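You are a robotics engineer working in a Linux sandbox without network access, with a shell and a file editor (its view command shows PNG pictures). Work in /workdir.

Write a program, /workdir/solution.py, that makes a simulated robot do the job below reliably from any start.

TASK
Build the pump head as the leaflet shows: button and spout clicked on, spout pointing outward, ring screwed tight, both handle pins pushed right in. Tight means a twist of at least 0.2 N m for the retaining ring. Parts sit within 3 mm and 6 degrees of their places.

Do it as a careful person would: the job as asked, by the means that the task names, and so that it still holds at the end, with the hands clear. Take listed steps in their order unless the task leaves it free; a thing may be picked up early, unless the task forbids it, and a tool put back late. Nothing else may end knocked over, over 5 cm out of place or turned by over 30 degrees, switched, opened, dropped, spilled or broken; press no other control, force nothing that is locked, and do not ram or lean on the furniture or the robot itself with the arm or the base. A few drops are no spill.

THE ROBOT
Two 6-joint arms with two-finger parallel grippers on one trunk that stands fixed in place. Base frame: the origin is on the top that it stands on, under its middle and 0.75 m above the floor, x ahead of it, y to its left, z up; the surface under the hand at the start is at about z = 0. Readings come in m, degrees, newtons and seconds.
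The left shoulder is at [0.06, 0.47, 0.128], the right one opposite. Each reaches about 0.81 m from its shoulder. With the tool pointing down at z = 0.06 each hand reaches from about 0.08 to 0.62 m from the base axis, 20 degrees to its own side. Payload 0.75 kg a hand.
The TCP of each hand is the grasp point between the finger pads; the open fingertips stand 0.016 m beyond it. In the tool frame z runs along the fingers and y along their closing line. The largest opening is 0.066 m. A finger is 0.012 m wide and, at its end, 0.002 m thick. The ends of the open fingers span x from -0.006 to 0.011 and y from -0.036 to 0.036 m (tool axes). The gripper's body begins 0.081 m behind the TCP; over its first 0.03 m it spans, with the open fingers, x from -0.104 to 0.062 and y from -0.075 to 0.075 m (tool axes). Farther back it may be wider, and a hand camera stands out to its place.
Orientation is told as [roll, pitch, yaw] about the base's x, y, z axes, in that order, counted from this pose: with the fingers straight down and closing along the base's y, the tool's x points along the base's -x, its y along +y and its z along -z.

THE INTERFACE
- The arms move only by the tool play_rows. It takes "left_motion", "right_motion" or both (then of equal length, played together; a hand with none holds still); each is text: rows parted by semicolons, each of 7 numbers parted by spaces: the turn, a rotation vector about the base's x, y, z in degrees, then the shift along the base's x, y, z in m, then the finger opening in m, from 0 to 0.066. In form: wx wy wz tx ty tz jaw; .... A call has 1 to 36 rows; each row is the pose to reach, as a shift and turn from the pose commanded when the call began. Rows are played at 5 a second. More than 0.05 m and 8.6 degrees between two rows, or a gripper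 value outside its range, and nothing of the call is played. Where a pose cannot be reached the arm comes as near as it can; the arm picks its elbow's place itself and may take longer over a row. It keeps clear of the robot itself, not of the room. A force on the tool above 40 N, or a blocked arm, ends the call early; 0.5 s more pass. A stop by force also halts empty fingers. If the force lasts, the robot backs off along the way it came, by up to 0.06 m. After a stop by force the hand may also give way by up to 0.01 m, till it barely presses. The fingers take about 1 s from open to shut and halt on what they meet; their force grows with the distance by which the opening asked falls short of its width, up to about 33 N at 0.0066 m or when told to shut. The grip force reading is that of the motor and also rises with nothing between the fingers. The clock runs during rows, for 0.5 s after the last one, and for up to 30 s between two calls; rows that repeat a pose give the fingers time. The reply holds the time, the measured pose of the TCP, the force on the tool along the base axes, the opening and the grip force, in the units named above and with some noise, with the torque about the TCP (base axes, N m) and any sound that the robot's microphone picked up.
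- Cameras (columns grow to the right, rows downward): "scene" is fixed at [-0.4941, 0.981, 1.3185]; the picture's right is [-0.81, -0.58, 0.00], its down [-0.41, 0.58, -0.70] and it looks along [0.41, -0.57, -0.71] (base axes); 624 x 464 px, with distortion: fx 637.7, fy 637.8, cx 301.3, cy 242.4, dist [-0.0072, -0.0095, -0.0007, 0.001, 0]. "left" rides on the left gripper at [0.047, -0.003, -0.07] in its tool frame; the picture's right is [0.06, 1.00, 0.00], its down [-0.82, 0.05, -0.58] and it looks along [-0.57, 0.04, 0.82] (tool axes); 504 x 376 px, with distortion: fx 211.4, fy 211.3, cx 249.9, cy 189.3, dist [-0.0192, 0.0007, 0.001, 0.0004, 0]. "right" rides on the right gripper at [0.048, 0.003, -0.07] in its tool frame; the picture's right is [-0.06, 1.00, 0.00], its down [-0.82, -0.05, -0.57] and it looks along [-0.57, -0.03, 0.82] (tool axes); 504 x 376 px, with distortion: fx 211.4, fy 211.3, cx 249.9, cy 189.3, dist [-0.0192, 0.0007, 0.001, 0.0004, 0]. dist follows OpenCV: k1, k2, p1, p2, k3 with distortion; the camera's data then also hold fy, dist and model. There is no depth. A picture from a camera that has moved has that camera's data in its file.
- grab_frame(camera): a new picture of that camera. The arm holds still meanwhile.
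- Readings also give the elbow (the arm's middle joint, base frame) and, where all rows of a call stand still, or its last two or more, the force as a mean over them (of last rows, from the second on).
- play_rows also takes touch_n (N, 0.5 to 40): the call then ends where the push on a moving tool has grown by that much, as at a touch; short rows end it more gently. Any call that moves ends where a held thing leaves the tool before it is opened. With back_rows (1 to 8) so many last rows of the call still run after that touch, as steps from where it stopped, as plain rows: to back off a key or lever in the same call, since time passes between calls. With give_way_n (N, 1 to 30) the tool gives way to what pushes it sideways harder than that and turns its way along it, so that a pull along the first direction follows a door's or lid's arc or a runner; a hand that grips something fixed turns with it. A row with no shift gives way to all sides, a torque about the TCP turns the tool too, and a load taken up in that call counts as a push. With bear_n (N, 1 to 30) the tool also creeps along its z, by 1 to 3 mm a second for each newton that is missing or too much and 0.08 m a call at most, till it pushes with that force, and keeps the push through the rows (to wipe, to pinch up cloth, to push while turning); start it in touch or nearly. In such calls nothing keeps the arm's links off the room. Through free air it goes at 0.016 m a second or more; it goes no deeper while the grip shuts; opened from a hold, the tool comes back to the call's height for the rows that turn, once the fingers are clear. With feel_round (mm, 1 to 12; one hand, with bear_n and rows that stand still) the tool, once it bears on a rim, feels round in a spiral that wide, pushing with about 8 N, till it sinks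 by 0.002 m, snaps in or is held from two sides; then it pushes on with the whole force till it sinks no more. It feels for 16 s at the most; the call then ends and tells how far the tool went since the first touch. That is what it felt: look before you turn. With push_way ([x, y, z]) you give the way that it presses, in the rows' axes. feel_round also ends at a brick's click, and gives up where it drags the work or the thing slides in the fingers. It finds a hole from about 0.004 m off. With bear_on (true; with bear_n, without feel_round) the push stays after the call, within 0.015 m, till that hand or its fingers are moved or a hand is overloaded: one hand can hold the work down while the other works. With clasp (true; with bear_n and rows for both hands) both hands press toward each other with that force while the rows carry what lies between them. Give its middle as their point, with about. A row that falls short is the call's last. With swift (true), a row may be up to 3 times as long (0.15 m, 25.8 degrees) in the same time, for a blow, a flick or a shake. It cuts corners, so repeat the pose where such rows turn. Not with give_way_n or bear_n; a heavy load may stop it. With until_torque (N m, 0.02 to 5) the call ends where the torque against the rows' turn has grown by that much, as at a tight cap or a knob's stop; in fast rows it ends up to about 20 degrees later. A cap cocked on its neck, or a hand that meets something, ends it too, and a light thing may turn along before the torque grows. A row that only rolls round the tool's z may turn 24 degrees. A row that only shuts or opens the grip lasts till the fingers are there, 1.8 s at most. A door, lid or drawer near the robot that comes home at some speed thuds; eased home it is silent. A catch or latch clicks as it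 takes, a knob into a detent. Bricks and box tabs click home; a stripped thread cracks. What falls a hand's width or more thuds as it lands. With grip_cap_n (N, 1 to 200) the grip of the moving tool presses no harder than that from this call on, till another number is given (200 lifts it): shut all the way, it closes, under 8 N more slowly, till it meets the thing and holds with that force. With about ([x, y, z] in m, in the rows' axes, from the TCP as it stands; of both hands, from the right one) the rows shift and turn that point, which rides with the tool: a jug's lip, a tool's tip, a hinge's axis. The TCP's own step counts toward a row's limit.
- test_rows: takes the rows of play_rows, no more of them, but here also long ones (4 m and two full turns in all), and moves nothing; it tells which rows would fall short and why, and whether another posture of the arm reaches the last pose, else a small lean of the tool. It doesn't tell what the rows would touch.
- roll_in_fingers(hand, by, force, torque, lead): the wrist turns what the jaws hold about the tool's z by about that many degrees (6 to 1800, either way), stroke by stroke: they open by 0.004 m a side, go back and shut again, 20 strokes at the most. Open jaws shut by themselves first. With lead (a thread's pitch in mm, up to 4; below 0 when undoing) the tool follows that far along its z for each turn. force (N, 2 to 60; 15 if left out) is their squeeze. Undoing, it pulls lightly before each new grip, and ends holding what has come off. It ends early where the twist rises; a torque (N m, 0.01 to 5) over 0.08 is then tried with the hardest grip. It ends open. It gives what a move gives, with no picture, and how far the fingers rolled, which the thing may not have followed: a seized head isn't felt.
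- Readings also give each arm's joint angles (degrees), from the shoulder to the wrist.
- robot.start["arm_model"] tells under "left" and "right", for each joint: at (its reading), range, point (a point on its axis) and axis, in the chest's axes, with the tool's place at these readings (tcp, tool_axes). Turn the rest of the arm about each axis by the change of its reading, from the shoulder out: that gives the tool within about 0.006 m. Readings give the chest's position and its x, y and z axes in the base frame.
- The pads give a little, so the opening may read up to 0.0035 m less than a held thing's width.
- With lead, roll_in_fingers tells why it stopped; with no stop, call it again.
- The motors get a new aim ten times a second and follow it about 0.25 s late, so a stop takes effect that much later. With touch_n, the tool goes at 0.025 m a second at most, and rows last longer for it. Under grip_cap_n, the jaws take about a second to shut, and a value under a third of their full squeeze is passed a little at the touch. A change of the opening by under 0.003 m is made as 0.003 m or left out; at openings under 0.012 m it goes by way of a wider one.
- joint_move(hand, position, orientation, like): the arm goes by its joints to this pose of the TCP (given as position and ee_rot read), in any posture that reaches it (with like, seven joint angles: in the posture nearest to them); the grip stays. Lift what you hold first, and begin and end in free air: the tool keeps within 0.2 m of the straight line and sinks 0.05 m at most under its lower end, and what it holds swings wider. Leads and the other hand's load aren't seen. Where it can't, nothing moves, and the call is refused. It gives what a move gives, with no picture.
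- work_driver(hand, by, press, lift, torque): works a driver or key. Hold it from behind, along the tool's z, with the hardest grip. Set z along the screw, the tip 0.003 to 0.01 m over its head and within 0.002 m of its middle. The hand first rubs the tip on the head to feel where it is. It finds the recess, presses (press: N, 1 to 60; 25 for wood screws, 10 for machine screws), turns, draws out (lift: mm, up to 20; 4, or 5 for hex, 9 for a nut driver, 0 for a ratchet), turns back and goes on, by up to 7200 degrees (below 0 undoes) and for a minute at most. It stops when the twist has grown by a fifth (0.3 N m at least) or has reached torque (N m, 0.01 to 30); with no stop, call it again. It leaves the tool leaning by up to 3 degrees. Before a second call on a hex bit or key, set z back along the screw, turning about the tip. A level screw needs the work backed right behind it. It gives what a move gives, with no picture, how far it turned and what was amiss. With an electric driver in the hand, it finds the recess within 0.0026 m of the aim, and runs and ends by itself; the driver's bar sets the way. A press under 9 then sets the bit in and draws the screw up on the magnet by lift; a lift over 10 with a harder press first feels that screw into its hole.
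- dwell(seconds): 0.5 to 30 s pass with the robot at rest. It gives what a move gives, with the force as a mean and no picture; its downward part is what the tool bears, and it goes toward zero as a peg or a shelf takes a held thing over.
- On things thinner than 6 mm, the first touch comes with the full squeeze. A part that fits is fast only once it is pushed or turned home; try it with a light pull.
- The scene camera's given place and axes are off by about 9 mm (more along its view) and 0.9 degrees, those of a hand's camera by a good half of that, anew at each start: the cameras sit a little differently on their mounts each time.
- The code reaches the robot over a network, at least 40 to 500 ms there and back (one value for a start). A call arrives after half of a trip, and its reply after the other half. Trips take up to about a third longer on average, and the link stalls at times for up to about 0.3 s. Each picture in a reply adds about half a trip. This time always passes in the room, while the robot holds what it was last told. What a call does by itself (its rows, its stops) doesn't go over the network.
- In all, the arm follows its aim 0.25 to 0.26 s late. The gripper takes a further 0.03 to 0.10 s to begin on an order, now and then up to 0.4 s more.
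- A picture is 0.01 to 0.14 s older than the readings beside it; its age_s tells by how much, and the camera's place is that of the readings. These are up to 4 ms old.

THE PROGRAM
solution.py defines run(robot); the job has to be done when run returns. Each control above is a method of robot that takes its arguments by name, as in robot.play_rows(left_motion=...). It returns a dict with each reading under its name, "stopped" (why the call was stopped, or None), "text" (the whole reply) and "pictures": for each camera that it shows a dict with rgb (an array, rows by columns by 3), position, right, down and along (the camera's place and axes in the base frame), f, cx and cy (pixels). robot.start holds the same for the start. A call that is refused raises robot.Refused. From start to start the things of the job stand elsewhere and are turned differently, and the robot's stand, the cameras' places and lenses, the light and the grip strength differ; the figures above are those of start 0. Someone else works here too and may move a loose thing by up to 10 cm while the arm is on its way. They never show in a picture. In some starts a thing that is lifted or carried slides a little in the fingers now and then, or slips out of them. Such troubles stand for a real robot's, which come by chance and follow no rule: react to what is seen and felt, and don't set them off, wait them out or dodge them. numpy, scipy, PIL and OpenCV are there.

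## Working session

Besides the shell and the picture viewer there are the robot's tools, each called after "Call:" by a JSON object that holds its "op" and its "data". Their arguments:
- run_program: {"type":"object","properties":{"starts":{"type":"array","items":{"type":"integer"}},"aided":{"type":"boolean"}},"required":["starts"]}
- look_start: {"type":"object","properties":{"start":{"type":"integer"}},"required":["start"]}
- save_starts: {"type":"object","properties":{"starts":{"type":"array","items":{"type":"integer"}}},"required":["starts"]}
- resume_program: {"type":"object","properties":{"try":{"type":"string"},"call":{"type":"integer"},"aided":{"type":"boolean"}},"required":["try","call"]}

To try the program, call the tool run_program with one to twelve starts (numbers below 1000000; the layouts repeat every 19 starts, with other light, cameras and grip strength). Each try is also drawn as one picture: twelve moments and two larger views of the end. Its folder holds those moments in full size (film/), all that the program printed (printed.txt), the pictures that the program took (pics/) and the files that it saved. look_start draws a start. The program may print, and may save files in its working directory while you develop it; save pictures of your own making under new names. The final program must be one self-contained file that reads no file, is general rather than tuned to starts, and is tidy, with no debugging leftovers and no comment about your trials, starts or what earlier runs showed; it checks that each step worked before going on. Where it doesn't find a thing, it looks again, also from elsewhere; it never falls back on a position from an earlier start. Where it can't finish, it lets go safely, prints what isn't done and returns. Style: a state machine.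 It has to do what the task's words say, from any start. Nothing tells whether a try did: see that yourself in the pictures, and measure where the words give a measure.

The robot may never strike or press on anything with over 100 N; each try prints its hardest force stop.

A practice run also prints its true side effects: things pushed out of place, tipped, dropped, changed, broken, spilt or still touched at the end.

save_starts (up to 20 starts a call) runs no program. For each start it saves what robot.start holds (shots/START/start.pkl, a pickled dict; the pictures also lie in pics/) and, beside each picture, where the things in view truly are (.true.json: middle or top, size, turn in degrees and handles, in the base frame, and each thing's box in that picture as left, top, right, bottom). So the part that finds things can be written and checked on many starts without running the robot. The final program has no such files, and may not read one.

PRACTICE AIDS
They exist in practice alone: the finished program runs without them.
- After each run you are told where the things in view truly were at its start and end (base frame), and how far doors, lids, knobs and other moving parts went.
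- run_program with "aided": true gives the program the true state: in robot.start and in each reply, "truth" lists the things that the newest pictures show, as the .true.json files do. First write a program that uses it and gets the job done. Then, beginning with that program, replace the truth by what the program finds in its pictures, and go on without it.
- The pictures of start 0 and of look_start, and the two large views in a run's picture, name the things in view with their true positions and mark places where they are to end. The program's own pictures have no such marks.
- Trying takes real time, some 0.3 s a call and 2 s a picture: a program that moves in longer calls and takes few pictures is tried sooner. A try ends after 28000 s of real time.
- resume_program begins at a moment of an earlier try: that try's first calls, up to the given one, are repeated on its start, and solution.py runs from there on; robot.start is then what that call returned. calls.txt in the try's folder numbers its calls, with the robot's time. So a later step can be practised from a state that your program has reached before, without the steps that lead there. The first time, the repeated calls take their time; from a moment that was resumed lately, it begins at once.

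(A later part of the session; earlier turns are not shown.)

```bash
cd /workdir; cat src/85_hands.py src/88_fitting.py src/90_job.py
```

```text
# ------------------------------------------------------------------------------- taking and setting down

class Hands(Planner):
    """Takes, passes and sets down things."""

    def take(self, arm, thing, grip):
        """Looks at a thing from close by and closes the fingers on it, on the bench or in the other hand."""
        giver, views = self.holder(thing), []
        if not giver:
            self.park(arm.other)
        for back, reach in ((APPROACH, 25), (shift(z=-22), 4)):
            M = thing.value @ grip.tool @ back
            arm.line(M) if views else self.travel(arm, M, grip.wide)
            views.append(arm.look())
            self.fit(thing, views, reach)
            if thing.kind in ROUND:                          # no picture tells how it is turned about its axis
                thing.value = thing.value @ turn(EZ, gap(inverse(thing.value) @ M, grip.tool)[5] / DEG)
        M, tray = thing.value @ grip.tool, self.thing('tray')
        if not giver and not tray.lost and cv2.dilate(footprint(tray), disc(0.02))[cells(M[:3, 3])]:
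            self.refit(tray, views, 4, [0])
        if clearance(M, self.obstacles(M[:3, 3], thing), grip.width, grip.wide, mat=-5) < -2:
            raise Trouble(f'there is no room for this grip on the {thing.kind}')
        arm.way_out = M @ shift(z=-35)
        arm.settle(M @ shift(z=-14), [1.2, 1, 3, 2, 2, 3], tries=3)
        M = M @ shift(z=min(1.5 * thing.misses, 4))
        arm.line(M, speed=5)
        arm.settle(M, [1, 1, 0.8, 2, 2, 3], tries=4)
        self.grasp(arm, thing, grip)
        miss = gap(inverse(arm.pose()) @ thing.value @ grip.site, grip.held)
        arm.load, arm.grip, arm.way_out, thing.misses = thing, grip, None, 0
        thing.mirages.clear()
        arm.taken = arm.held = nudge(grip.held, miss * [1, 0, 1, 0, 1, 0])
        if giver:
            self.let_go(giver, 6)
        else:
            arm.line(shift(z=9 if thing is self.pump else 22) @ arm.pose(), speed=6)
        self.fit_load(arm, arm.look())

    def grasp(self, arm, thing, grip):
        """Shuts the fingers and checks that they meet the thing's width."""
        arm.fingers(0)
        if abs(arm.opening + 1.3 - grip.width) > 3:
            thing.misses += 1
            raise Trouble(f'the fingers closed to {arm.opening:.1f} mm on the {thing.kind}')

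    def let_go(self, arm, wider=8):
        """Opens the fingers and draws them back."""
        if arm.load:
            arm.drop()
        arm.way_out = arm.pose() @ shift(z=-30)
        arm.fingers(arm.opening + 1.5 + wider)
        arm.leave()

    def set_down(self, arm, goal):
        """Stands the load on the mat."""
        self.travel(arm, shift(z=9) @ goal @ inverse(arm.point()), floor=0 if arm.load is self.pump else 40)
        self.fit_load(arm, arm.look())
        arm.line(shift(z=-1.5) @ goal @ inverse(arm.point()), speed=4)
        self.let_go(arm)

    def hand_over(self, thing, route):
        """Passes a part to the other hand, which takes it with another grip."""
        giver = route.arm.other
        self.park(route.arm)
        self.travel(giver, route.meeting @ inverse(giver.point()))
        self.fit_load(giver, giver.look())
        self.take(route.arm, thing, route.grip)
# ------------------------------------------------------------------------------------- fitting the parts

PUSHES = 10, 16, 22                                          # N, tried in turn on a part that clicks
PINCHES = 8, 14, 20, 26
TIGHT = 0.25                                                 # N m as read, with the wrist's own friction


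class Fitter(Hands):
    """While one hand fits a part, the other looks on from the side."""

    def tool_at(self, arm, seat, out=0):
        """The tool's pose when the load is some millimetres out of a seat."""
        return self.pump.value @ seat @ shift(z=out) @ inverse(arm.point())

    def off(self, thing, seat):
        """How far a thing is from a seat, in mm and degrees along the seat's axes."""
        return gap(inverse(self.pump.value @ seat) @ thing.value, np.eye(4)) / UNITS

    def post(self, option):
        """Posts the other hand to watch the load go to its seat; on its way it looks whether the pump is still there."""
        arm, watcher = option.arm, option.arm.other
        for height in (SAFE_HEIGHT, 0):
            _, M = self.lookout_for(option)
            if M is None:
                raise Trouble(f'the {watcher.name} hand finds no place to look on')
            q = watcher.raised(M, height)
            self.travel(watcher, M if q is None else watcher.tool(q), OPEN)
            self.fit(self.pump, [watcher.look()], 25, turns=range(-6, 7, 2))
        self.lookout = None
        self.watch(arm, drift=6)

    def watch(self, arm, drift=0.5, free=True):
        """Finds the load and the pump in the pictures of both hands at once, as the working arm's joints have them.

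        The arm's reckoning may have drifted by some millimetres since the last time. Only a load that is free
        of the pump is seen well enough to tell whether it has slipped."""
        own, far = arm.look(), arm.other.look(self.lookout)
        pump, reckoned, load = self.pump, own.camera.value, LoadFit(arm, own, [own, far])
        mouth = apply(self.option.seat, FITS[self.part.kind].entry * MM * EZ)

        def nearness(points, contour):
            return 1 + 5 * ramp(np.linalg.norm(points - mouth, axis=1) / MM, 25, 8)

        arm.other.cover(far)
        fixture = [Sight(view, pump.shape, pump, choose=nearness, most=2 * MOST) for view in (far, own)]
        fingers = arm.hand_sights(far, own.camera)
        sights = fixture + load.sights + fingers
        if self.lookout:
            ties = [tie(pump, pump.value, [3, 3, 0.1, 0.05, 0.05, 2])]
        else:
            ties = [pump.resting(), tie(far.camera, far.camera.value, [1, 1, 3, 0.7, 0.7, 0.7])]
            slide(load.sights + fixture + fingers, [load.site.value], grid(*[(15, 1.5)] * 3) * MM, [own.camera], 2)
        ties.append(tie(own.camera, own.camera.value, np.repeat([drift, 0.1 + drift / 10], 3)))
        adjust(sights, ties + [load.tie(SNUG)])
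        improve(sights, ties + [load.tie(SNUG)], lambda: slide(
            sights, [pump.spun(a) for a in range(-6, 7, 2)], grid((8, 1), (8, 1), (0, 1)) * MM), 0.03, fixture)
        slipped = free and improve(sights, ties + [load.tie(SLIPPED)], lambda: load.search(sights), MARGIN[0], load.sights)
        self.scores = [s.score for s in sights]
        if mean_score(fixture) < 0.22:
            raise Lost(pump)
        load.take_over(slipped)
        for node in (pump, far.camera, own.camera):
            node.value = reckoned @ inverse(own.camera.value) @ node.value
        self.lookout = fixed(far.camera)
        return own, far

    def offer(self, arm, seat, tolerance):
        """Holds the load at a pose in the housing's frame, till the pictures agree."""
        for _ in range(4):
            arm.settle(self.pump.value @ seat, tolerance, arm.point())
            self.watch(arm)
            if (abs(self.off(arm.load, seat)) < 1.3 * np.array(tolerance)).all():
                return

    def feed(self, arm, seat, stages):
        """Feeds the load toward its seat, stage by stage; returns whether it went all the way."""
        for out in stages:
            arm.line(self.tool_at(arm, seat, out), speed=2.5)
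            self.watch(arm, free=False)
            if self.off(arm.load, seat)[2] > out + 2.4:
                return False
        return True

    def press_home(self, arm, seat, clicks):
        """Pushes the load harder and harder till it clicks; returns whether it did."""
        arm.line(self.tool_at(arm, seat), speed=2)
        for force in PUSHES:
            if arm.clicks == clicks:
                arm.play(arm.pushing(-force * EZ, arm.point()))
        arm.play(arm.easing())
        return arm.clicks > clicks

    def measure(self, thing, seat, views):
        """How far a released part is from its seat; raises Lost if it is not near there."""
        self.fit(self.pump, views, 5, turns=(0, -3, 3))
        goal = self.pump.value @ seat
        sights = sights_of(thing, views, [self.pump])
        if sights:
            slide(sights, [goal], (grid((1, 1), (1, 1), (7, 1)) + 5 * EZ) * MM @ goal[:3, :3].T)
            adjust(sights, [tie(thing, inverse(self.pump.value) @ thing.value, [1.5, 1.5, 1.5, 3, 3, 3], fixed(self.pump))])
        if not shown(thing, sights):
            raise Lost(thing)
        return self.off(thing, seat)

    def screw_stroke(self):
        """Takes the ring from above and turns it till it resists or the wrist ends; returns how far it turned freely.

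        Pressing down keeps the housing from turning on the mat before the ring is tight."""
        grips = [Grip(shift(z=62), 59.8, 5, spin, pad=0) for spin in range(0, 360, 5)]

        def cost(option):
            arm, grip = option
            M = self.pump.value @ grip.tool
            return arm.strain(M) + np.nan_to_num(abs(arm.side * arm.readings(M)[0][5] / DEG - 160)) / 5

        arm, grip = min(itertools.product(self.arms, grips), key=cost)
        self.park(arm.other)
        M = self.pump.value @ grip.tool
        self.travel(arm, M @ shift(z=-35), OPEN)
        self.fit(self.pump, [arm.look()], 20, None)
        M = pose(M[:3, :3], apply(self.pump.value, grip.tool[:3, 3]))
        arm.way_out = M @ shift(z=-30)
        arm.line(M @ shift(z=-16))
        arm.settle(M @ shift(z=-14), [1, 1, 3, 1, 1, 10], tries=3)
        arm.line(M, speed=5)
        arm.settle(M, [0.6, 0.6, 1, 0.5, 0.5, 10])
        self.grasp(arm, self.pump, grip)
        arm.play(arm.pushing(-min(0.8 * arm.squeeze, 24) * EZ, np.eye(4)))
        twists = []
        while arm.side * arm.aim[5] > -135 * DEG and sum(twist > TIGHT for twist in twists[-2:]) < 2:
            arm.play([arm.aim - np.r_[np.zeros(5), arm.side * a * DEG] for a in (6, 12, 18, 24, 30, 30)])
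            twists.append(arm.torque[2])
        arm.play(arm.easing())
        self.let_go(arm)
        self.twists = twists
        return 30 * sum(twist <= TIGHT for twist in twists)

    def pinch_teams(self):
        seats = FITS['pin'].seats
        return [[self.pokings(arm, seat) for arm, seat in zip(self.arms, order)] for order in (seats, seats[::-1])]

    def pinch_pins(self):
        """Pushes both pins in at once with the fingertips of both hands, so that each hand backs the other."""
        pokes = min(([self.easiest(role) for role in team] for team in self.pinch_teams()),
                    key=lambda team: sum(map(first, team)))
        if any(poke is None for _, poke in pokes):
            raise Trouble('the pins cannot be reached from both sides')
        pokes = [poke for _, poke in pokes]

        def tool(poke, out):
            pin = min(self.fitted.values(), key=lambda M: distance(M, poke.seat) + 99 * abs(M[2, 2]))
            return self.pump.value @ pose(p=poke.seat[:3, 2] * (distance(pin, poke.seat) + out) * MM) @ poke.tool

        self.park(self.arms[1])
        for poke in pokes:
            self.travel(poke.arm, tool(poke, 20) @ shift(z=-15), 40)
            self.fit(self.pump, [poke.arm.look()], 20 if poke is pokes[0] else 6, (0, -3, 3))
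            poke.arm.way_out, poke.arm.touch = poke.arm.pose(), tool(poke, -0.5)
            poke.arm.line(tool(poke, 7), 0)
            poke.arm.settle(tool(poke, 3), [1, 1, 1, 3, 3, 3])
        for arm in self.arms:
            arm.line(arm.touch, speed=2)
        left, right = self.arms
        clicks = left.clicks
        for force in PINCHES:
            if left.clicks < clicks + 2:
                aims = [p.arm.pushing(-force * (self.pump.value @ p.seat)[:3, 2], p.grip.site) for p in pokes]
                left.play(aims[0], others=aims[1])
                self.pinched = force, left.clicks - clicks, left.force, right.force
        left.play(left.easing(), others=right.easing())
        for arm in self.arms:
            arm.leave()
            arm.fingers(40)
# -------------------------------------------------------------------------------------- the state machine

STEPS = ['valve', 'spring', 'bellows', 'button', 'ring', 'screw', 'spout', 'handle', 'pin', 'pin', 'pinch']
WORDS = {'screw': 'the ring is not tight', 'pinch': 'the pins are not pushed right in'}
LEAD, SCREWED = 3.7, 46.5                                    # the ring's travel in a turn, and its height when tight
MOST_TROUBLES = 8                                            # for one step


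class Job(Fitter):
    """Each state does one thing, checks it and returns the next state. Any trouble leads to the state recover."""

    def __init__(self, robot):
        super().__init__(robot)
        self.steps, self.troubles, self.strokes = list(STEPS), 0, 0
        self.option = self.lookout = None

    def advance(self, state):
        try:
            return state()
        except (Trouble, self.robot.Refused) as trouble:
            print(f'{state.__name__}: {trouble}')
            self.troubles += 1
            return self.recover if self.troubles <= MOST_TROUBLES else self.finish

    def done(self):
        self.steps, self.troubles = self.steps[1:], 0
        return self.choose

    def survey(self):
        self.take_stock()
        return self.choose

    def choose(self):
        """Decides from the facts what comes next."""
        if not self.steps:
            return self.finish
        self.part = self.thing(self.steps[0])
        if self.pump.lost or self.part and self.part.lost:
            return self.search
        return self.screw if self.steps[0] == 'screw' else self.arrange

    def search(self):
        """Looks for a thing that is not where it was: first near there, then all over the bench."""
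        thing = self.pump if self.pump.lost else self.part
        hints = [self.pump.value @ seat for seat in self.free_seats(thing.kind)] if thing is self.part else []
        thing.searches += 1
        if thing.searches % 3:
            self.locate(thing, self.overlook(thing.centre(), 3), 0.18, hints)
        if thing.lost:
            for arm in self.arms:
                self.park(arm)
            self.locate(thing, [view for arm in self.free_arms() for view in self.sweep(arm)], hints=hints)
        if thing.lost:
            raise Trouble(f'the {thing.kind} is nowhere to be seen')
        return self.choose

    def arrange(self):
        """Moves or turns the pump if the next step is hard to do where it stands."""
        move = self.pump_move([[self.fittings(self.part)]] if self.part else self.pinch_teams())
        if move:
            arm, grip, goal = move
            self.take(arm, self.pump, grip)
            self.set_down(arm, goal)
            self.fit(self.pump, [arm.look()])
        return self.fetch if self.part else self.pinch

    def fetch(self):
        """Gets the next part into a hand that can fit it."""
        _, self.option = self.easiest(self.fittings(self.part))
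        if not self.option:
            return self.relay
        route = self.option.route
        if not self.holder(self.part):
            self.take(route.arm.other if route.first else route.arm, self.part, route.first or route.grip)
            return self.fetch
        if route.first:
            self.hand_over(self.part, route)
            return self.fetch
        return self.insert

    def relay(self):
        """Lays a part that cannot be fitted from where it is in an easier place."""
        self.troubles += 1
        holds = self.holds(self.part, SHIFTING[self.part.kind] + FITTING[self.part.kind])
        if not holds or self.troubles > MOST_TROUBLES:
            self.part.lost = not self.holder(self.part)
            raise Trouble(f'no grip brings the {self.part.kind} to its place')
        arm = holds[0].arm
        if not arm.load:
            self.take(arm, self.part, holds[0].grip)
        self.set_down(arm, self.free_spot(arm))
        self.fit(self.part, [arm.look()])
        return self.choose

    def insert(self):
        """Brings the part over the pump, aims it under the other hand's eye and feeds it to its seat."""
        arm, seat, kind = self.option.arm, self.option.seat, self.part.kind
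        fit = FITS[kind]
        self.park(arm.other)
        self.travel(arm, self.pump.value @ self.option.above)
        self.post(self.option)
        arm.line(self.tool_at(arm, seat, fit.entry + 8), speed=8)
        arm.way_out, clicks = arm.pose(), arm.clicks
        self.watch(arm, drift=1.5)
        for _ in range(5):
            arm.line(self.tool_at(arm, seat, fit.entry + 3), speed=4)
            self.offer(arm, seat @ shift(z=fit.entry + 2.5), fit.tolerance)
            if self.feed(arm, seat, fit.stages) or arm.clicks > clicks:
                break
        else:
            raise Trouble(f'the {kind} does not go in')
        if kind in ('button', 'spout') and not self.press_home(arm, seat, clicks):
            raise Trouble(f'the {kind} does not click')
        if kind == 'handle':
            arm.line(self.tool_at(arm, shift(x=6.5) @ seat, 0.3), speed=3)
        self.let_go(arm)
        return self.check

    def check(self):
        """Looks whether the released part sits in its seat."""
        arm, part = self.option.arm, self.part
        seat = shift(x=4 * (part.kind == 'handle')) @ self.option.seat
        out = FITS['pin'].stages[-1] * (part.kind == 'pin')
        off = self.measure(part, seat @ shift(z=out), [arm.look(), arm.other.look(self.lookout)])
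        self.offs = off
        if abs(off[:3]).max() > 3 + out / 2 or np.hypot(*off[3:5]) > 6:
            raise Trouble(f'the {part.kind} is not in its seat')
        self.join(part, seat @ shift(z=out + off[2]) if out else seat)
        return self.done()

    def screw(self):
        """Turns the ring by one stroke. It is tight once it resists from the start of a stroke."""
        ring, turned = next(t for t in self.fitted if t.kind == 'ring'), self.screw_stroke()
        self.strokes += 1
        self.fitted[ring] = shift(z=max(self.fitted[ring][2, 3] / MM - turned * LEAD / 360, SCREWED))
        self.reshape()
        if turned > 30:
            if self.strokes > 5:
                raise Trouble('the ring does not get tight')
            return self.screw
        self.fitted[ring] = shift(z=SCREWED)
        self.reshape()
        self.fit(self.pump, self.overlook(self.pump.centre(), 2), 10, None)
        return self.done()

    def pinch(self):
        """Pushes the pins home and looks how deep each of them is."""
        self.pinch_pins()
        views, outs = [arm.look() for arm in self.arms], []
        for seat in FITS['pin'].seats:
            pin = min((t for t in self.fitted if t.kind == 'pin'), key=lambda t: distance(self.fitted[t], seat))
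            self.single_out(pin)
            outs.append(self.measure(pin, seat, views)[2])
            self.join(pin, seat @ shift(z=max(outs[-1], 0)))
        self.offs = outs
        if max(outs) > 1.5:
            raise Trouble('a pin still stands out')
        return self.done()

    def recover(self):
        """Takes the hands out of tight places and makes sure of their aims."""
        for arm in self.arms:
            if arm.way_out is not None:
                arm.play(arm.easing())
                if not arm.load:
                    arm.fingers(max(arm.asked, arm.opening + 8))
                arm.leave()
            arm.home(arm.q)
        for arm in self.arms:
            if arm.load and (arm.load is self.pump or arm.load.lost):
                self.set_down(arm, self.free_spot(arm))
        return self.choose

    def finish(self):
        """Sets down what is held, takes the hands clear and tells what is not done."""
        for arm in self.arms:
            try:
                if arm.load:
                    self.set_down(arm, self.free_spot(arm))
                self.park(arm)
            except (Trouble, self.robot.Refused) as trouble:
                print(f'finish: {trouble}')
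        undone = [WORDS.get(step, f'the {step} is not fitted') for step in self.steps]
        print('Not done: ' + '; '.join(undone) if undone else 'The pump head is built.')


def run(robot):
    job = Job(robot)
    state = job.survey
    while state:
        state = job.advance(state)
```

```bash
cd /workdir; cat build.py dev/runner.py dev/spy.py dev/ed.py dev/c.py; cat dev/p1.py; cat dev/lay.py; ls runs | tail -12
```

```text
import glob,sys
def text(upto='99'): return '\n\n\n'.join(open(f).read().strip('\n') for f in sorted(glob.glob('/workdir/src/*.py')) if f.split('/')[-1][:2]<=upto)+'\n'
if __name__=='__main__':
    open('/workdir/dev/core.py','w').write(text())
    if 'final' in sys.argv: open('/workdir/solution.py','w').write(text())
"Dev only: runs the state machine with a checkpoint before each state and a log in log.txt."
from exp import *
import traceback
def tr(robot,name):
    return ' '.join('(%d %d %d y%d t%d)'%(*np.round(np.array(c)/MM),y,t) for c,y,t,_ in true(robot,name))
def instrument(job,log):
    def wrap(name,after):
        f=getattr(Job,name)
        def g(self,*a,**k):
            try: r=f(self,*a,**k)
            except Trouble as e: log('   ',name,'!!',e,after(self,a,None)); raise
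            log('   ',name,after(self,a,r)); return r
        setattr(Job,name,g)
    def pic(b,views,name):
        if PICS[0]: snap(b,views,'p%04d_%s'%(b.robot.n,name),2)
    def fitlog(b,a,r):
        t=a[0]
        if t.lost: snap(b,a[1],'lost%04d_%s'%(b.robot.n,t.kind),2)
        return '%s sc %.2f paint %.2f at %s yaw %d true %s'%(t.kind,t.score,getattr(t,'paint',0),(t.centre()/MM).round(),heading(t.value[:3,0]),tr(b.robot,NAME.get(t.kind,t.kind)))
    wrap('fit',fitlog)
    def watchlog(b,a,r):
        if r: pic(b,r,'watch')
        return '%s sc %s F %s true %s | %s'%(b.off(a[0].load,b.option.seat) if a[0].load else '',np.array(getattr(b,'scores',[])),a[0].force,tr(b.robot,NAME[b.part.kind]),tr(b.robot,'housing'))
    wrap('watch',watchlog)
    wrap('fit_load',lambda b,a,r:'%s w %.1f'%(gap(a[0].held,a[0].grip.held)/UNITS,a[0].opening)) if PICS[0]>1 else 0
    wrap('take',lambda b,a,r:'%s %s w %.1f z %s held %s'%(a[0].name,a[1].kind,a[0].opening,a[0].pose()[:3,2],gap(a[0].held,a[2].held)/UNITS if a[0].load else ''))
    def mlog(b,a,r):
        snap(b,a[2],'m%04d_%s'%(b.robot.n,a[0].kind),2); return '%s off %s sc %.2f paint %.2f true %s | %s'%(a[0].kind,r,a[0].score,getattr(a[0],'paint',0),tr(b.robot,NAME[a[0].kind]),tr(b.robot,'housing'))
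    wrap('measure',mlog)
    wrap('locate',lambda b,a,r:'%s lost %s sc %.2f at %s z %s true %s'%(a[0].kind,a[0].lost,a[0].score,(a[0].centre()/MM).round(),a[0].value[:3,2],tr(b.robot,NAME.get(a[0].kind,a[0].kind))))
    wrap('press_home',lambda b,a,r:'%s F %s'%(r,a[0].force))
    wrap('screw_stroke',lambda b,a,r:'%s %s'%(r,np.array(getattr(b,'twists',[]))))
    wrap('pinch_pins',lambda b,a,r:'%s'%(getattr(b,'pinched',''),))
PICS=[0]
def go(robot,run=None,tag=None,until=None,pics=0,before=None):
    robot=Spy(robot); f=open('log.txt','w'); PICS[0]=pics
    def log(*a): print(*a,file=f,flush=True)
    job=restore(robot,f'{run}_start{here()}',tag) if run else Job(robot); instrument(job,log)
    state=getattr(job,tag.split('_',1)[1]) if run else job.survey
    if before: state=before(job) or state
    real=sys.stdout
    class Tee:
        def write(s,x): real.write(x); f.write(x); f.flush()
        def flush(s): pass
    sys.stdout=Tee()
    try:
        while state:
            name=state.__name__; log('==',robot.n,'t',robot.last.get('clock'),name,job.steps[:1])
            if name!='choose': save(job,f'{robot.n}_{name}')
            if until and until(job,name): break
            state=job.advance(state)
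    except Exception: log(traceback.format_exc()); print(traceback.format_exc()[-400:])
    sys.stdout=real
"Dev only: wraps the robot, logging all calls."
import pickle,time,numpy as np
np.set_printoptions(precision=2,suppress=True,linewidth=200)
class Spy:
    def __init__(s,robot,n=0): s.robot=robot; s.start=robot.start; s.Refused=robot.Refused; s.n=n; s.log=open('calls.pkl','wb'); s.truth=robot.start.get('truth'); s.last=robot.start
    def __getattr__(s,name):
        def call(**k):
            s.n+=1; r=getattr(s.robot,name)(**k)
            if r.get('truth'): s.truth=r['truth']
            s.last=r; pickle.dump((s.n,name,k,r),s.log); s.log.flush(); return r
        return call
def calls(run):
    f=open(f'/workdir/runs/{run}/calls.pkl','rb')
    while True:
        try: yield pickle.load(f)
        except EOFError: return
def sub(f,*pairs):
    f='/workdir/src/'+f; s=open(f).read()
    for a,b in pairs:
        assert a in s,(f,a); s=s.replace(a,b)
    open(f,'w').write(s)
def cut(f,a,b,new):
    "replaces from a up to (not including) b"
    f='/workdir/src/'+f; s=open(f).read(); i=s.index(a); j=s.index(b,i) if b else len(s); open(f,'w').write(s[:i]+new+s[j:])
import sys; sys.path.insert(0,'/workdir/dev')
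from exp import *
run=sys.argv[1]; a,b=int(sys.argv[2]),int(sys.argv[3])
for n,name,k,r in calls(run):
    if a<=n<=b and name!='grab_frame':
        h=[s for s in ('left','right') if s+'_motion' in k or k.get('hand')==s]
        for s in h: print(n,name,s,len(k.get(s+'_motion','').split(';')),'t',r['clock'],(np.array(r[s+'_position'])*1000).round(1),'w %.1f'%(r[s+'_gripper_width']*1000),'F',r[s+'_contact_force'],'T',r[s+'_torque'],r['stopped'] or '',[l for l in sounds(r) if 'heard' in l or 'short' in l])
    elif a<=n<=b and len(sys.argv)>4: print(n,[(t['name'],(np.array(t['centre'])*1000).round(1).tolist(),t['yaw'],t['tilt']) for t in r['truth'] if any(x in t['name'] for x in sys.argv[4:])])
"Offline: plans every step of every layout, with perfect moves."
from d3 import *
def job(s):
    b=Job(Fake(s)); f,b.ground=pickle.load(open(f'/workdir/dev/ba/found{s}.pkl','rb')); b.scenery=scenery(b.ground)
    for t,(k,M) in zip(b.things,f): t.value=M; t.lost=False
    for a in b.arms: a.q=a.joints(polar(a.side,*PARK))
    return b
def one(s):
    b=job(s); out=[f'{s:2d}']; t0=time.time()
    for step in STEPS:
        if step=='screw': continue
        th=b.part=b.thing(step)
        for k in range(2):
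            move=b.pump_move([[b.fittings(th)]] if th else b.pinch_teams())
            if move:
                b.pump.value=move[2]; out.append('M%s(%d,%d,%d)'%(move[0].name[0],*move[2][:2,3]*100,heading(move[2][:3,0])))
            if not th: break
            c,o=b.easiest(b.fittings(th))
            if o: break
            h=b.holds(th,SHIFTING[step]+FITTING[step])
            if not h: break
            a=h[0].arm; q=a.q; a.load,a.grip,a.held=th,h[0].grip,h[0].grip.held; a.q=a.joints(th.value@a.grip.tool); th.value=b.free_spot(a); a.load=None; a.q=q
            out.append('RELAY%s %.1f (%d,%d)'%(a.name[0],h[0].cost,*th.centre()[:2]*100))
        if th:
            if not o: out.append(step+' NONE'); b.things.remove(th); continue
            out.append('%s %s%s %.1f w%.1f'%(step[:3],o.arm.name[0],'*%d,%d'%tuple(o.route.first.site[[0,2],3]/MM) if o.route.first else '',c,b.lookout_for(o)[0]))
            b.join(th,o.seat)
        else: out.append('pinch %.1f'%min(sum(b.easiest(r)[0] for r in team) for team in b.pinch_teams()))
    print('|'.join(out),'%ds'%(time.time()-t0),flush=True)
if __name__=='__main__':
    with Pool(2) as p: p.map(one,list(map(int,sys.argv[1:])) or range(19),1)
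"Loads a layout's recorded pictures as views, with the true poses of the parts."
from core import *; from data import load; from mont import *
import pickle
np.set_printoptions(precision=2,suppress=True,linewidth=200)
def start(s): return pickle.load(open(f'/workdir/shots/{s}/start.pkl','rb'))
def views_of(s,close=True):
    st=start(s); eyes={h:Eye(h,st) for h in SIDES}; V=[]
    for e in load(s):
        if e['kind']!='pic' or not close and not (e['name']=='start' or e['name'].startswith('survey')): continue
        v=eyes[e['hand']].view(e['pic'],backward(SIDES[e['hand']],read_pose(e['read'],e['hand'])),e['read'][e['hand']+'_gripper_width']/MM); v.name=e['hand'][0]+' '+e['name']; v.truth=e['truth'] or []; V.append(v)
    for h,eye in eyes.items(): eye.sc=eye.find_mount([v for v in V if v.eye is eye][:4])
    return eyes,V
def truth_of(s):
    import json
    out={}
    for t in json.load(open(f'/workdir/shots/{s}/pics/000_scene.true.json'))['things']: out.setdefault(t['name'],[]).append(t)
    return out
def draw(view,items,z=2,g=0.6,crop=None):
    im=cv2.resize((255*(view.rgb[:,:,::-1]/255.)**g).astype(np.uint8),None,fx=z,fy=z,interpolation=cv2.INTER_CUBIC)
    C=inverse(view.camera.value); items=[(s,C@M) for s,M in items]; tr=[s.triangles(M) for s,M in items]
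    for i,(s,M) in enumerate(items):
        e,t,c=view.outline(s,M,tr[:i]+tr[i+1:],max(1.2,5/z))
        if not len(e): continue
        uv=(view.project(apply(M,s.on_edges(e,t)[0]))+0.5)*z-0.5
        for p,cc in zip(uv,c): cv2.circle(im,(int(round(p[0]*8)),int(round(p[1]*8))),6,(0,0,255) if cc else (0,255,255),-1,cv2.LINE_AA,3)
    if crop is not None:
        P,n=crop; c=(view.project(apply(C,P))+0.5)*z-0.5; im=cv2.getRectSubPix(im,(n,n),(float(round(c[0])),float(round(c[1]))))
    return im
import models
NAMED={'air valve':'valve','pump spring':'spring','pump bellows':'bellows','pump button':'button','retaining ring':'ring'}
def true_parts(s,truth=None):
    "name -> pose, as far as the truth tells"
    T={}
    if truth is None:
        for c in ('scene','left','right'):
            import json
            for t in json.load(open(f'/workdir/shots/{s}/pics/000_{c}.true.json'))['things']:
                if not any(np.allclose(t['centre'],u['centre'],atol=0.003) for u in T.get(t['name'],[])): T.setdefault(t['name'],[]).append(t)
    else:
        for t in truth: T.setdefault(t['name'],[]).append(t)
    P={}
    for n,k in NAMED.items():
        for t in T.get(n,[]):
            if t['tilt']<3: P[k]=pose(p=t['centre'][:2]+[max(t['foot_top_z'][0],0)])
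    for t in T.get('pump housing',[]): P['housing']=pose(p=t['centre'][:2]+[0])@turn(EZ,t['yaw']-90)@shift(-0.4)
    for t in T.get('carrying handle',[]): P['handle']=pose(p=t['centre'][:2]+[0])@turn(EZ,t['yaw']-90)@shift(33)
    pins=sorted(T.get('handle pin',[]),key=lambda t:t['centre'][1])
    for i,t in enumerate(pins): P[f'pin{i}']=pose(p=t['centre'])@turn(EX,90)@shift(z=-17.5)
    if len(pins)==2 and s!=9: P['tray']=pose(p=[pins[0]['centre'][0]-0.035,pins[0]['centre'][1]+0.064,0])
    return P,T
033_start2
033_start4
034_start0
034_start1
034_start10
034_start2
034_start3
034_start4
034_start5
034_start6
034_start7
034_start8
```

```bash
cd /workdir; grep -h "measure" runs/034_start*/log.txt | awk '{for(i=1;i<=NF;i++) if($i=="sc"){k=($2=="!!")?$4:$2; s[k]=s[k]" "$(i+1)}} END{for(k in s) print k, s[k]}'; grep -h "measure spout\|measure handle" runs/034_start*/log.txt | cut -c1-170; grep -n "handle\|^==\|^[a-z]*:" runs/034_start5/log.txt | tail -32 | cut -c1-200
```

```text
bellows  0.63 0.73 0.55 0.66 0.59 0.70 0.64 0.77 0.64
ring  0.57 0.69 0.62 0.71 0.67 0.63 0.63 0.66 0.72
pin  0.52 0.14 0.52 0.45 0.61 0.60 0.59 0.60 0.00 0.53 0.48 0.76 0.78 0.53 0.16 0.54 0.15 0.38 0.55 0.15
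spout  0.43 0.50 0.57 0.47 0.52 0.44 0.45 0.43
spring  0.62 0.56 0.66 0.70 0.60 0.60 0.50 0.60 0.65 0.67
handle  0.53 0.58 0.59 0.50 0.56 0.62 0.49 0.66
button  0.51 0.62 0.56 0.55 0.54 0.59 0.56 0.46 0.59
valve  0.73 0.54 0.66 0.64 0.64 0.70 0.64 0.71 0.70 0.66
housing  0.60 0.55
    measure spout off [ 0.82 -0.01 -1.16 -0.21  0.15 -0.18] sc 0.43 paint 0.72 true (363 3 37 y40 t0) | (307 66 27 y42 t0)
    measure handle off [-0.05  0.16  0.34 -1.73  1.1   0.07] sc 0.53 paint 0.90 true (253 -26 36 y152 t0) | (269 3 27 y151 t0)
    measure spout off [ 1.35 -0.96 -0.91  0.7  -0.71 -1.14] sc 0.50 paint 0.80 true (326 30 37 y114 t0) | (249 -5 27 y115 t0)
    measure handle off [ 0.24 -0.64  0.69  0.67 -0.61 -0.27] sc 0.58 paint 0.72 true (222 -21 36 y115 t0) | (251 -6 27 y116 t0)
    measure spout off [-0.51 -0.68 -0.12  0.53 -0.    1.01] sc 0.57 paint 0.72 true (231 130 37 y153 t0) | (192 55 27 y152 t0)
    measure handle off [-0.45 -0.36 -0.24  0.2   0.29  0.96] sc 0.59 paint 0.91 true (235 -27 36 y149 t0) | (252 1 27 y149 t0)
    measure spout off [-0.93 -0.03  1.94 -0.13  0.03 -1.25] sc 0.47 paint 0.76 true (288 -65 37 y15 t0) | (264 16 27 y17 t0)
    measure handle off [-0.42  0.42 -1.85 -0.78  0.72  0.46] sc 0.50 paint 0.75 true (253 -30 36 y150 t0) | (270 -2 27 y150 t0)
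    measure spout off [-0.58  1.51  0.04 -0.31  1.05  1.88] sc 0.52 paint 0.70 true (334 6 37 y95 t0) | (250 -4 27 y97 t0)
    measure handle off [ 0.34  0.13  0.6  -0.21  0.13 -0.13] sc 0.56 paint 0.94 true (237 -47 36 y153 t0) | (252 -18 27 y153 t0)
    measure spout off [-0.93  0.27 -0.04  0.42  0.52 -0.57] sc 0.44 paint 0.73 true (190 -42 37 y-63 t0) | (263 0 27 y-60 t0)
    measure handle off [ 0.53 -0.25  0.64  0.16 -0.26  0.05] sc 0.62 paint 0.92 true (292 16 36 y-60 t0) | (263 -1 27 y-60 t0)
    measure spout off [-1.11  0.11  1.61  0.32  0.11  1.02] sc 0.45 paint 0.71 true (199 -46 37 y-58 t0) | (272 -3 27 y-60 t0)
    measure handle off [-0.21  0.07 -0.92 -0.41  0.77  0.74] sc 0.49 paint 0.85 true (257 -28 36 y150 t0) | (274 1 27 y150 t0)
    measure spout off [-0.    0.27 -0.28 -0.41 -0.45 -0.2 ] sc 0.43 paint 0.64 true (118 -158 37 y-55 t0) | (188 -110 27 y-56 t0)
    measure handle off [-0.08  0.4   1.33  0.44 -1.   -0.45] sc 0.66 paint 0.92 true (214 -93 36 y-56 t0) | (186 -112 27 y-56 t0)
242:== 662 t 1127.0 search ['pin']
244:== 711 t 1221.3 choose ['pin']
245:== 711 t 1221.3 arrange ['pin']
246:== 711 t 1221.3 fetch ['pin']
250:== 723 t None fetch ['pin']
251:== 723 t None insert ['pin']
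255:insert: the housing is not where it was
256:== 732 t None recover ['pin']
257:== 734 t 1266.1 choose ['pin']
258:== 734 t 1266.1 search ['pin']
260:== 750 t None choose ['pin']
261:== 750 t None arrange ['pin']
262:== 750 t None fetch ['pin']
263:== 750 t None insert ['pin']
265:insert: the housing is not where it was
266:== 758 t None recover ['pin']
267:== 760 t 1330.1 choose ['pin']
268:== 760 t 1330.1 search ['pin']
270:== 787 t 1384.8 choose ['pin']
271:== 787 t 1384.8 arrange ['pin']
272:== 787 t 1384.8 fetch ['pin']
273:== 787 t 1384.8 insert ['pin']
282:insert: the housing is not where it was
283:== 820 t None recover ['pin']
284:== 824 t 1437.0 choose ['pin']
285:== 824 t 1437.0 search ['pin']
287:== 837 t None choose ['pin']
288:== 837 t None arrange ['pin']
289:== 837 t None fetch ['pin']
290:== 837 t None insert ['pin']
305:insert: the housing is not where it was
306:== 907 t None finish ['pin']
```

```bash
cd /workdir; sed -n 196,304p runs/034_start5/log.txt | grep -v "choose\|arrange" | cut -c1-215 | head -64
```

```text
    fit pin sc 0.45 paint 0.82 at [361. 295.  19.] yaw 1 true (366 296 16 y93 t91) (366 221 16 y93 t91)
    take left pin w 10.3 z [-0.   -0.02 -1.  ] held [-0.64  0.04  0.18 -0.03 -0.05 -0.69]
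== 549 t None fetch ['pin']
== 549 t None insert ['pin']
    fit housing sc 0.54 paint 0.87 at [280.  19.  39.] yaw 60 true (274 1 27 y150 t0)
    fit housing sc 0.47 paint 0.80 at [281.  20.  37.] yaw 60 true (274 1 27 y150 t0)
    watch [11.25 54.73 29.53  8.86 -0.16  0.13] sc [0.44 0.5  0.4  0.28] F [ 0.7  0.7 -0.3] true (210 41 86 y-95 t101) (366 221 16 y93 t91) | (274 1 27 y150 t0)
    watch [-0.6   0.78 32.65 -0.07  0.48 -0.02] sc [0.46 0.45 0.55 0.24] F [-0.5  0.1 -1.3] true (206 41 34 y-113 t93) (366 221 16 y93 t91) | (274 1 27 y150 t0)
    watch [ 0.06 -0.17 26.33  0.46 -0.74 -0.33] sc [0.45 0.42 0.5  0.26] F [ 2.1 -3.  -0.1] true (211 37 33 y-112 t94) (366 221 16 y93 t91) | (274 1 27 y150 t0)
    watch [ 0.19  1.18 22.62  0.17 -0.03 -0.09] sc [0.46 0.34 0.49 0.16] F [ 0.6 -0.8 -0.9] true (215 34 34 y-112 t93) (366 221 16 y93 t91) | (275 0 27 y150 t0)
    watch [ 0.11  0.2  26.47  0.8  -0.1  -1.09] sc [0.45 0.38 0.51 0.21] F [ 3.4 -4.1  0.8] true (212 36 33 y-110 t94) (366 221 16 y93 t91) | (275 0 27 y150 t0)
    watch [ 0.83  1.58 19.96 -0.11 -1.14 -0.07] sc [0.45 0.33 0.44 0.09] F [ 0.1 -0.4 -0.7] true (218 32 35 y-112 t94) (366 221 16 y93 t91) | (275 0 27 y150 t0)
    watch [ 0.72  0.8  14.05  0.04 -0.52 -0.09] sc [0.48 0.33 0.4  0.18] F [-0.7  0.2  0. ] true (223 29 34 y-109 t94) (366 221 16 y93 t91) | (275 0 27 y150 t0)
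    watch [ 0.68  0.86 12.14 -0.12 -0.25  0.05] sc [0.48 0.32 0.43 0.11] F [-1.8  0.9 -1.3] true (227 25 35 y-109 t95) (366 221 16 y93 t91) | (278 -2 27 y150 t0)
    watch !! the housing is not where it was [ 1.12  0.73 11.66 -0.28 -0.87  0.05] sc [0.48 0.32 0.43 0.11] F [-2.   1.  -0.6] true (215 32 34 y-104 t98) (366 221 16 y93 t91) | (267 5 27 y151 t0)
insert: the housing is not where it was
== 593 t None recover ['pin']
recover: the pin is not where it was
== 595 t 988.8 recover ['pin']
== 597 t 990.3 search ['pin']
    locate housing lost False sc 0.33 at [275.  23.  37.] z [0.01 0.   1.  ] true (269 5 27 y152 t0)
== 610 t None search ['pin']
    locate pin lost False sc 0.63 at [229.  35.   4.] z [0.87 0.49 0.  ] true (215 30 34 y-97 t102) (366 221 16 y93 t91)
== 621 t None fetch ['pin']
== 621 t None relay ['pin']
relay: no grip brings the pin to its place
== 621 t None recover ['pin']
== 623 t 1047.0 search ['pin']
    locate pin lost False sc 0.61 at [214.  31.  33.] z [-0.88  0.46 -0.06] true (215 30 34 y-97 t102) (366 221 16 y93 t91)
    fit housing sc 0.42 paint 0.84 at [276.  24.  37.] yaw 61 true (269 5 27 y152 t0)
    fit housing sc 0.39 paint 0.88 at [276.  24.  37.] yaw 61 true (269 5 27 y152 t0)
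    take right housing w 59.6 z [ 0.01 -0.02 -1.  ] held [ 0.56 -0.01 -0.06  0.    0.08  0.15]
    fit housing sc 0.38 paint 0.89 at [367. -11.  38.] yaw 30 true (352 -23 27 y120 t0)
== 653 t None fetch ['pin']
    fit !! the pin is not where it was pin sc 0.01 paint 0.00 at [214.  31.  33.] yaw 62 true (321 27 34 y-139 t96) (366 221 16 y93 t91)
    take !! the pin is not where it was left pin w 22.0 z [ 0.09 -0.34 -0.94] held 
fetch: the pin is not where it was
== 660 t None recover ['pin']
== 662 t 1127.0 search ['pin']
    locate pin lost False sc 0.61 at [319.  29.  33.] z [-0.56  0.83  0.  ] true (321 27 34 y-139 t96) (366 221 16 y93 t91)
== 711 t 1221.3 fetch ['pin']
    fit pin sc 0.58 paint 0.97 at [322.  28.  30.] yaw 38 true (321 27 34 y-139 t96) (366 221 16 y93 t91)
    fit pin sc 0.54 paint 0.98 at [322.  27.  30.] yaw 36 true (321 27 34 y-139 t96) (366 221 16 y93 t91)
    take right pin w 11.5 z [ 0.31  0.01 -0.95] held [-0.99 -0.04  0.64  0.01 -0.04  0.28]
== 723 t None fetch ['pin']
== 723 t None insert ['pin']
    fit housing sc 0.38 paint 0.89 at [367. -11.  38.] yaw 30 true (387 -29 27 y150 t0)
    fit !! the housing is not where it was housing sc 0.13 paint 0.26 at [367. -11.  38.] yaw 30 true (387 -29 27 y150 t0)
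    watch !! the housing is not where it was [-14.09 -52.16  33.62   0.1    0.25  -0.03] sc [0.48 0.32 0.43 0.11] F [ 4.5  4.1 -0.3] true (394 -97 94 y34 t96) (366 221 16 y93 t91) | (387 -29 27 y150 t0)
insert: the housing is not where it was
== 732 t None recover ['pin']
== 734 t 1266.1 search ['pin']
    locate housing lost False sc 0.29 at [393. -10.  37.] z [-0.  0.  1.] true (386 -30 27 y150 t0)
== 750 t None fetch ['pin']
== 750 t None insert ['pin']
    fit !! the housing is not where it was housing sc 0.15 paint 0.13 at [393. -10.  37.] yaw 60 true (386 -30 27 y150 t0)
insert: the housing is not where it was
== 758 t None recover ['pin']
== 760 t 1330.1 search ['pin']
    locate housing lost False sc 0.29 at [388. -48.  37.] z [-0.  0.  1.] true (386 -30 27 y150 t0)
== 787 t 1384.8 fetch ['pin']
== 787 t 1384.8 insert ['pin']
    fit housing sc 0.37 paint 0.62 at [385. -46.  37.] yaw -92 true (386 -30 27 y150 t0)
    fit housing sc 0.28 paint 0.71 at [380. -40.  40.] yaw -97 true (386 -30 27 y150 t0)
```

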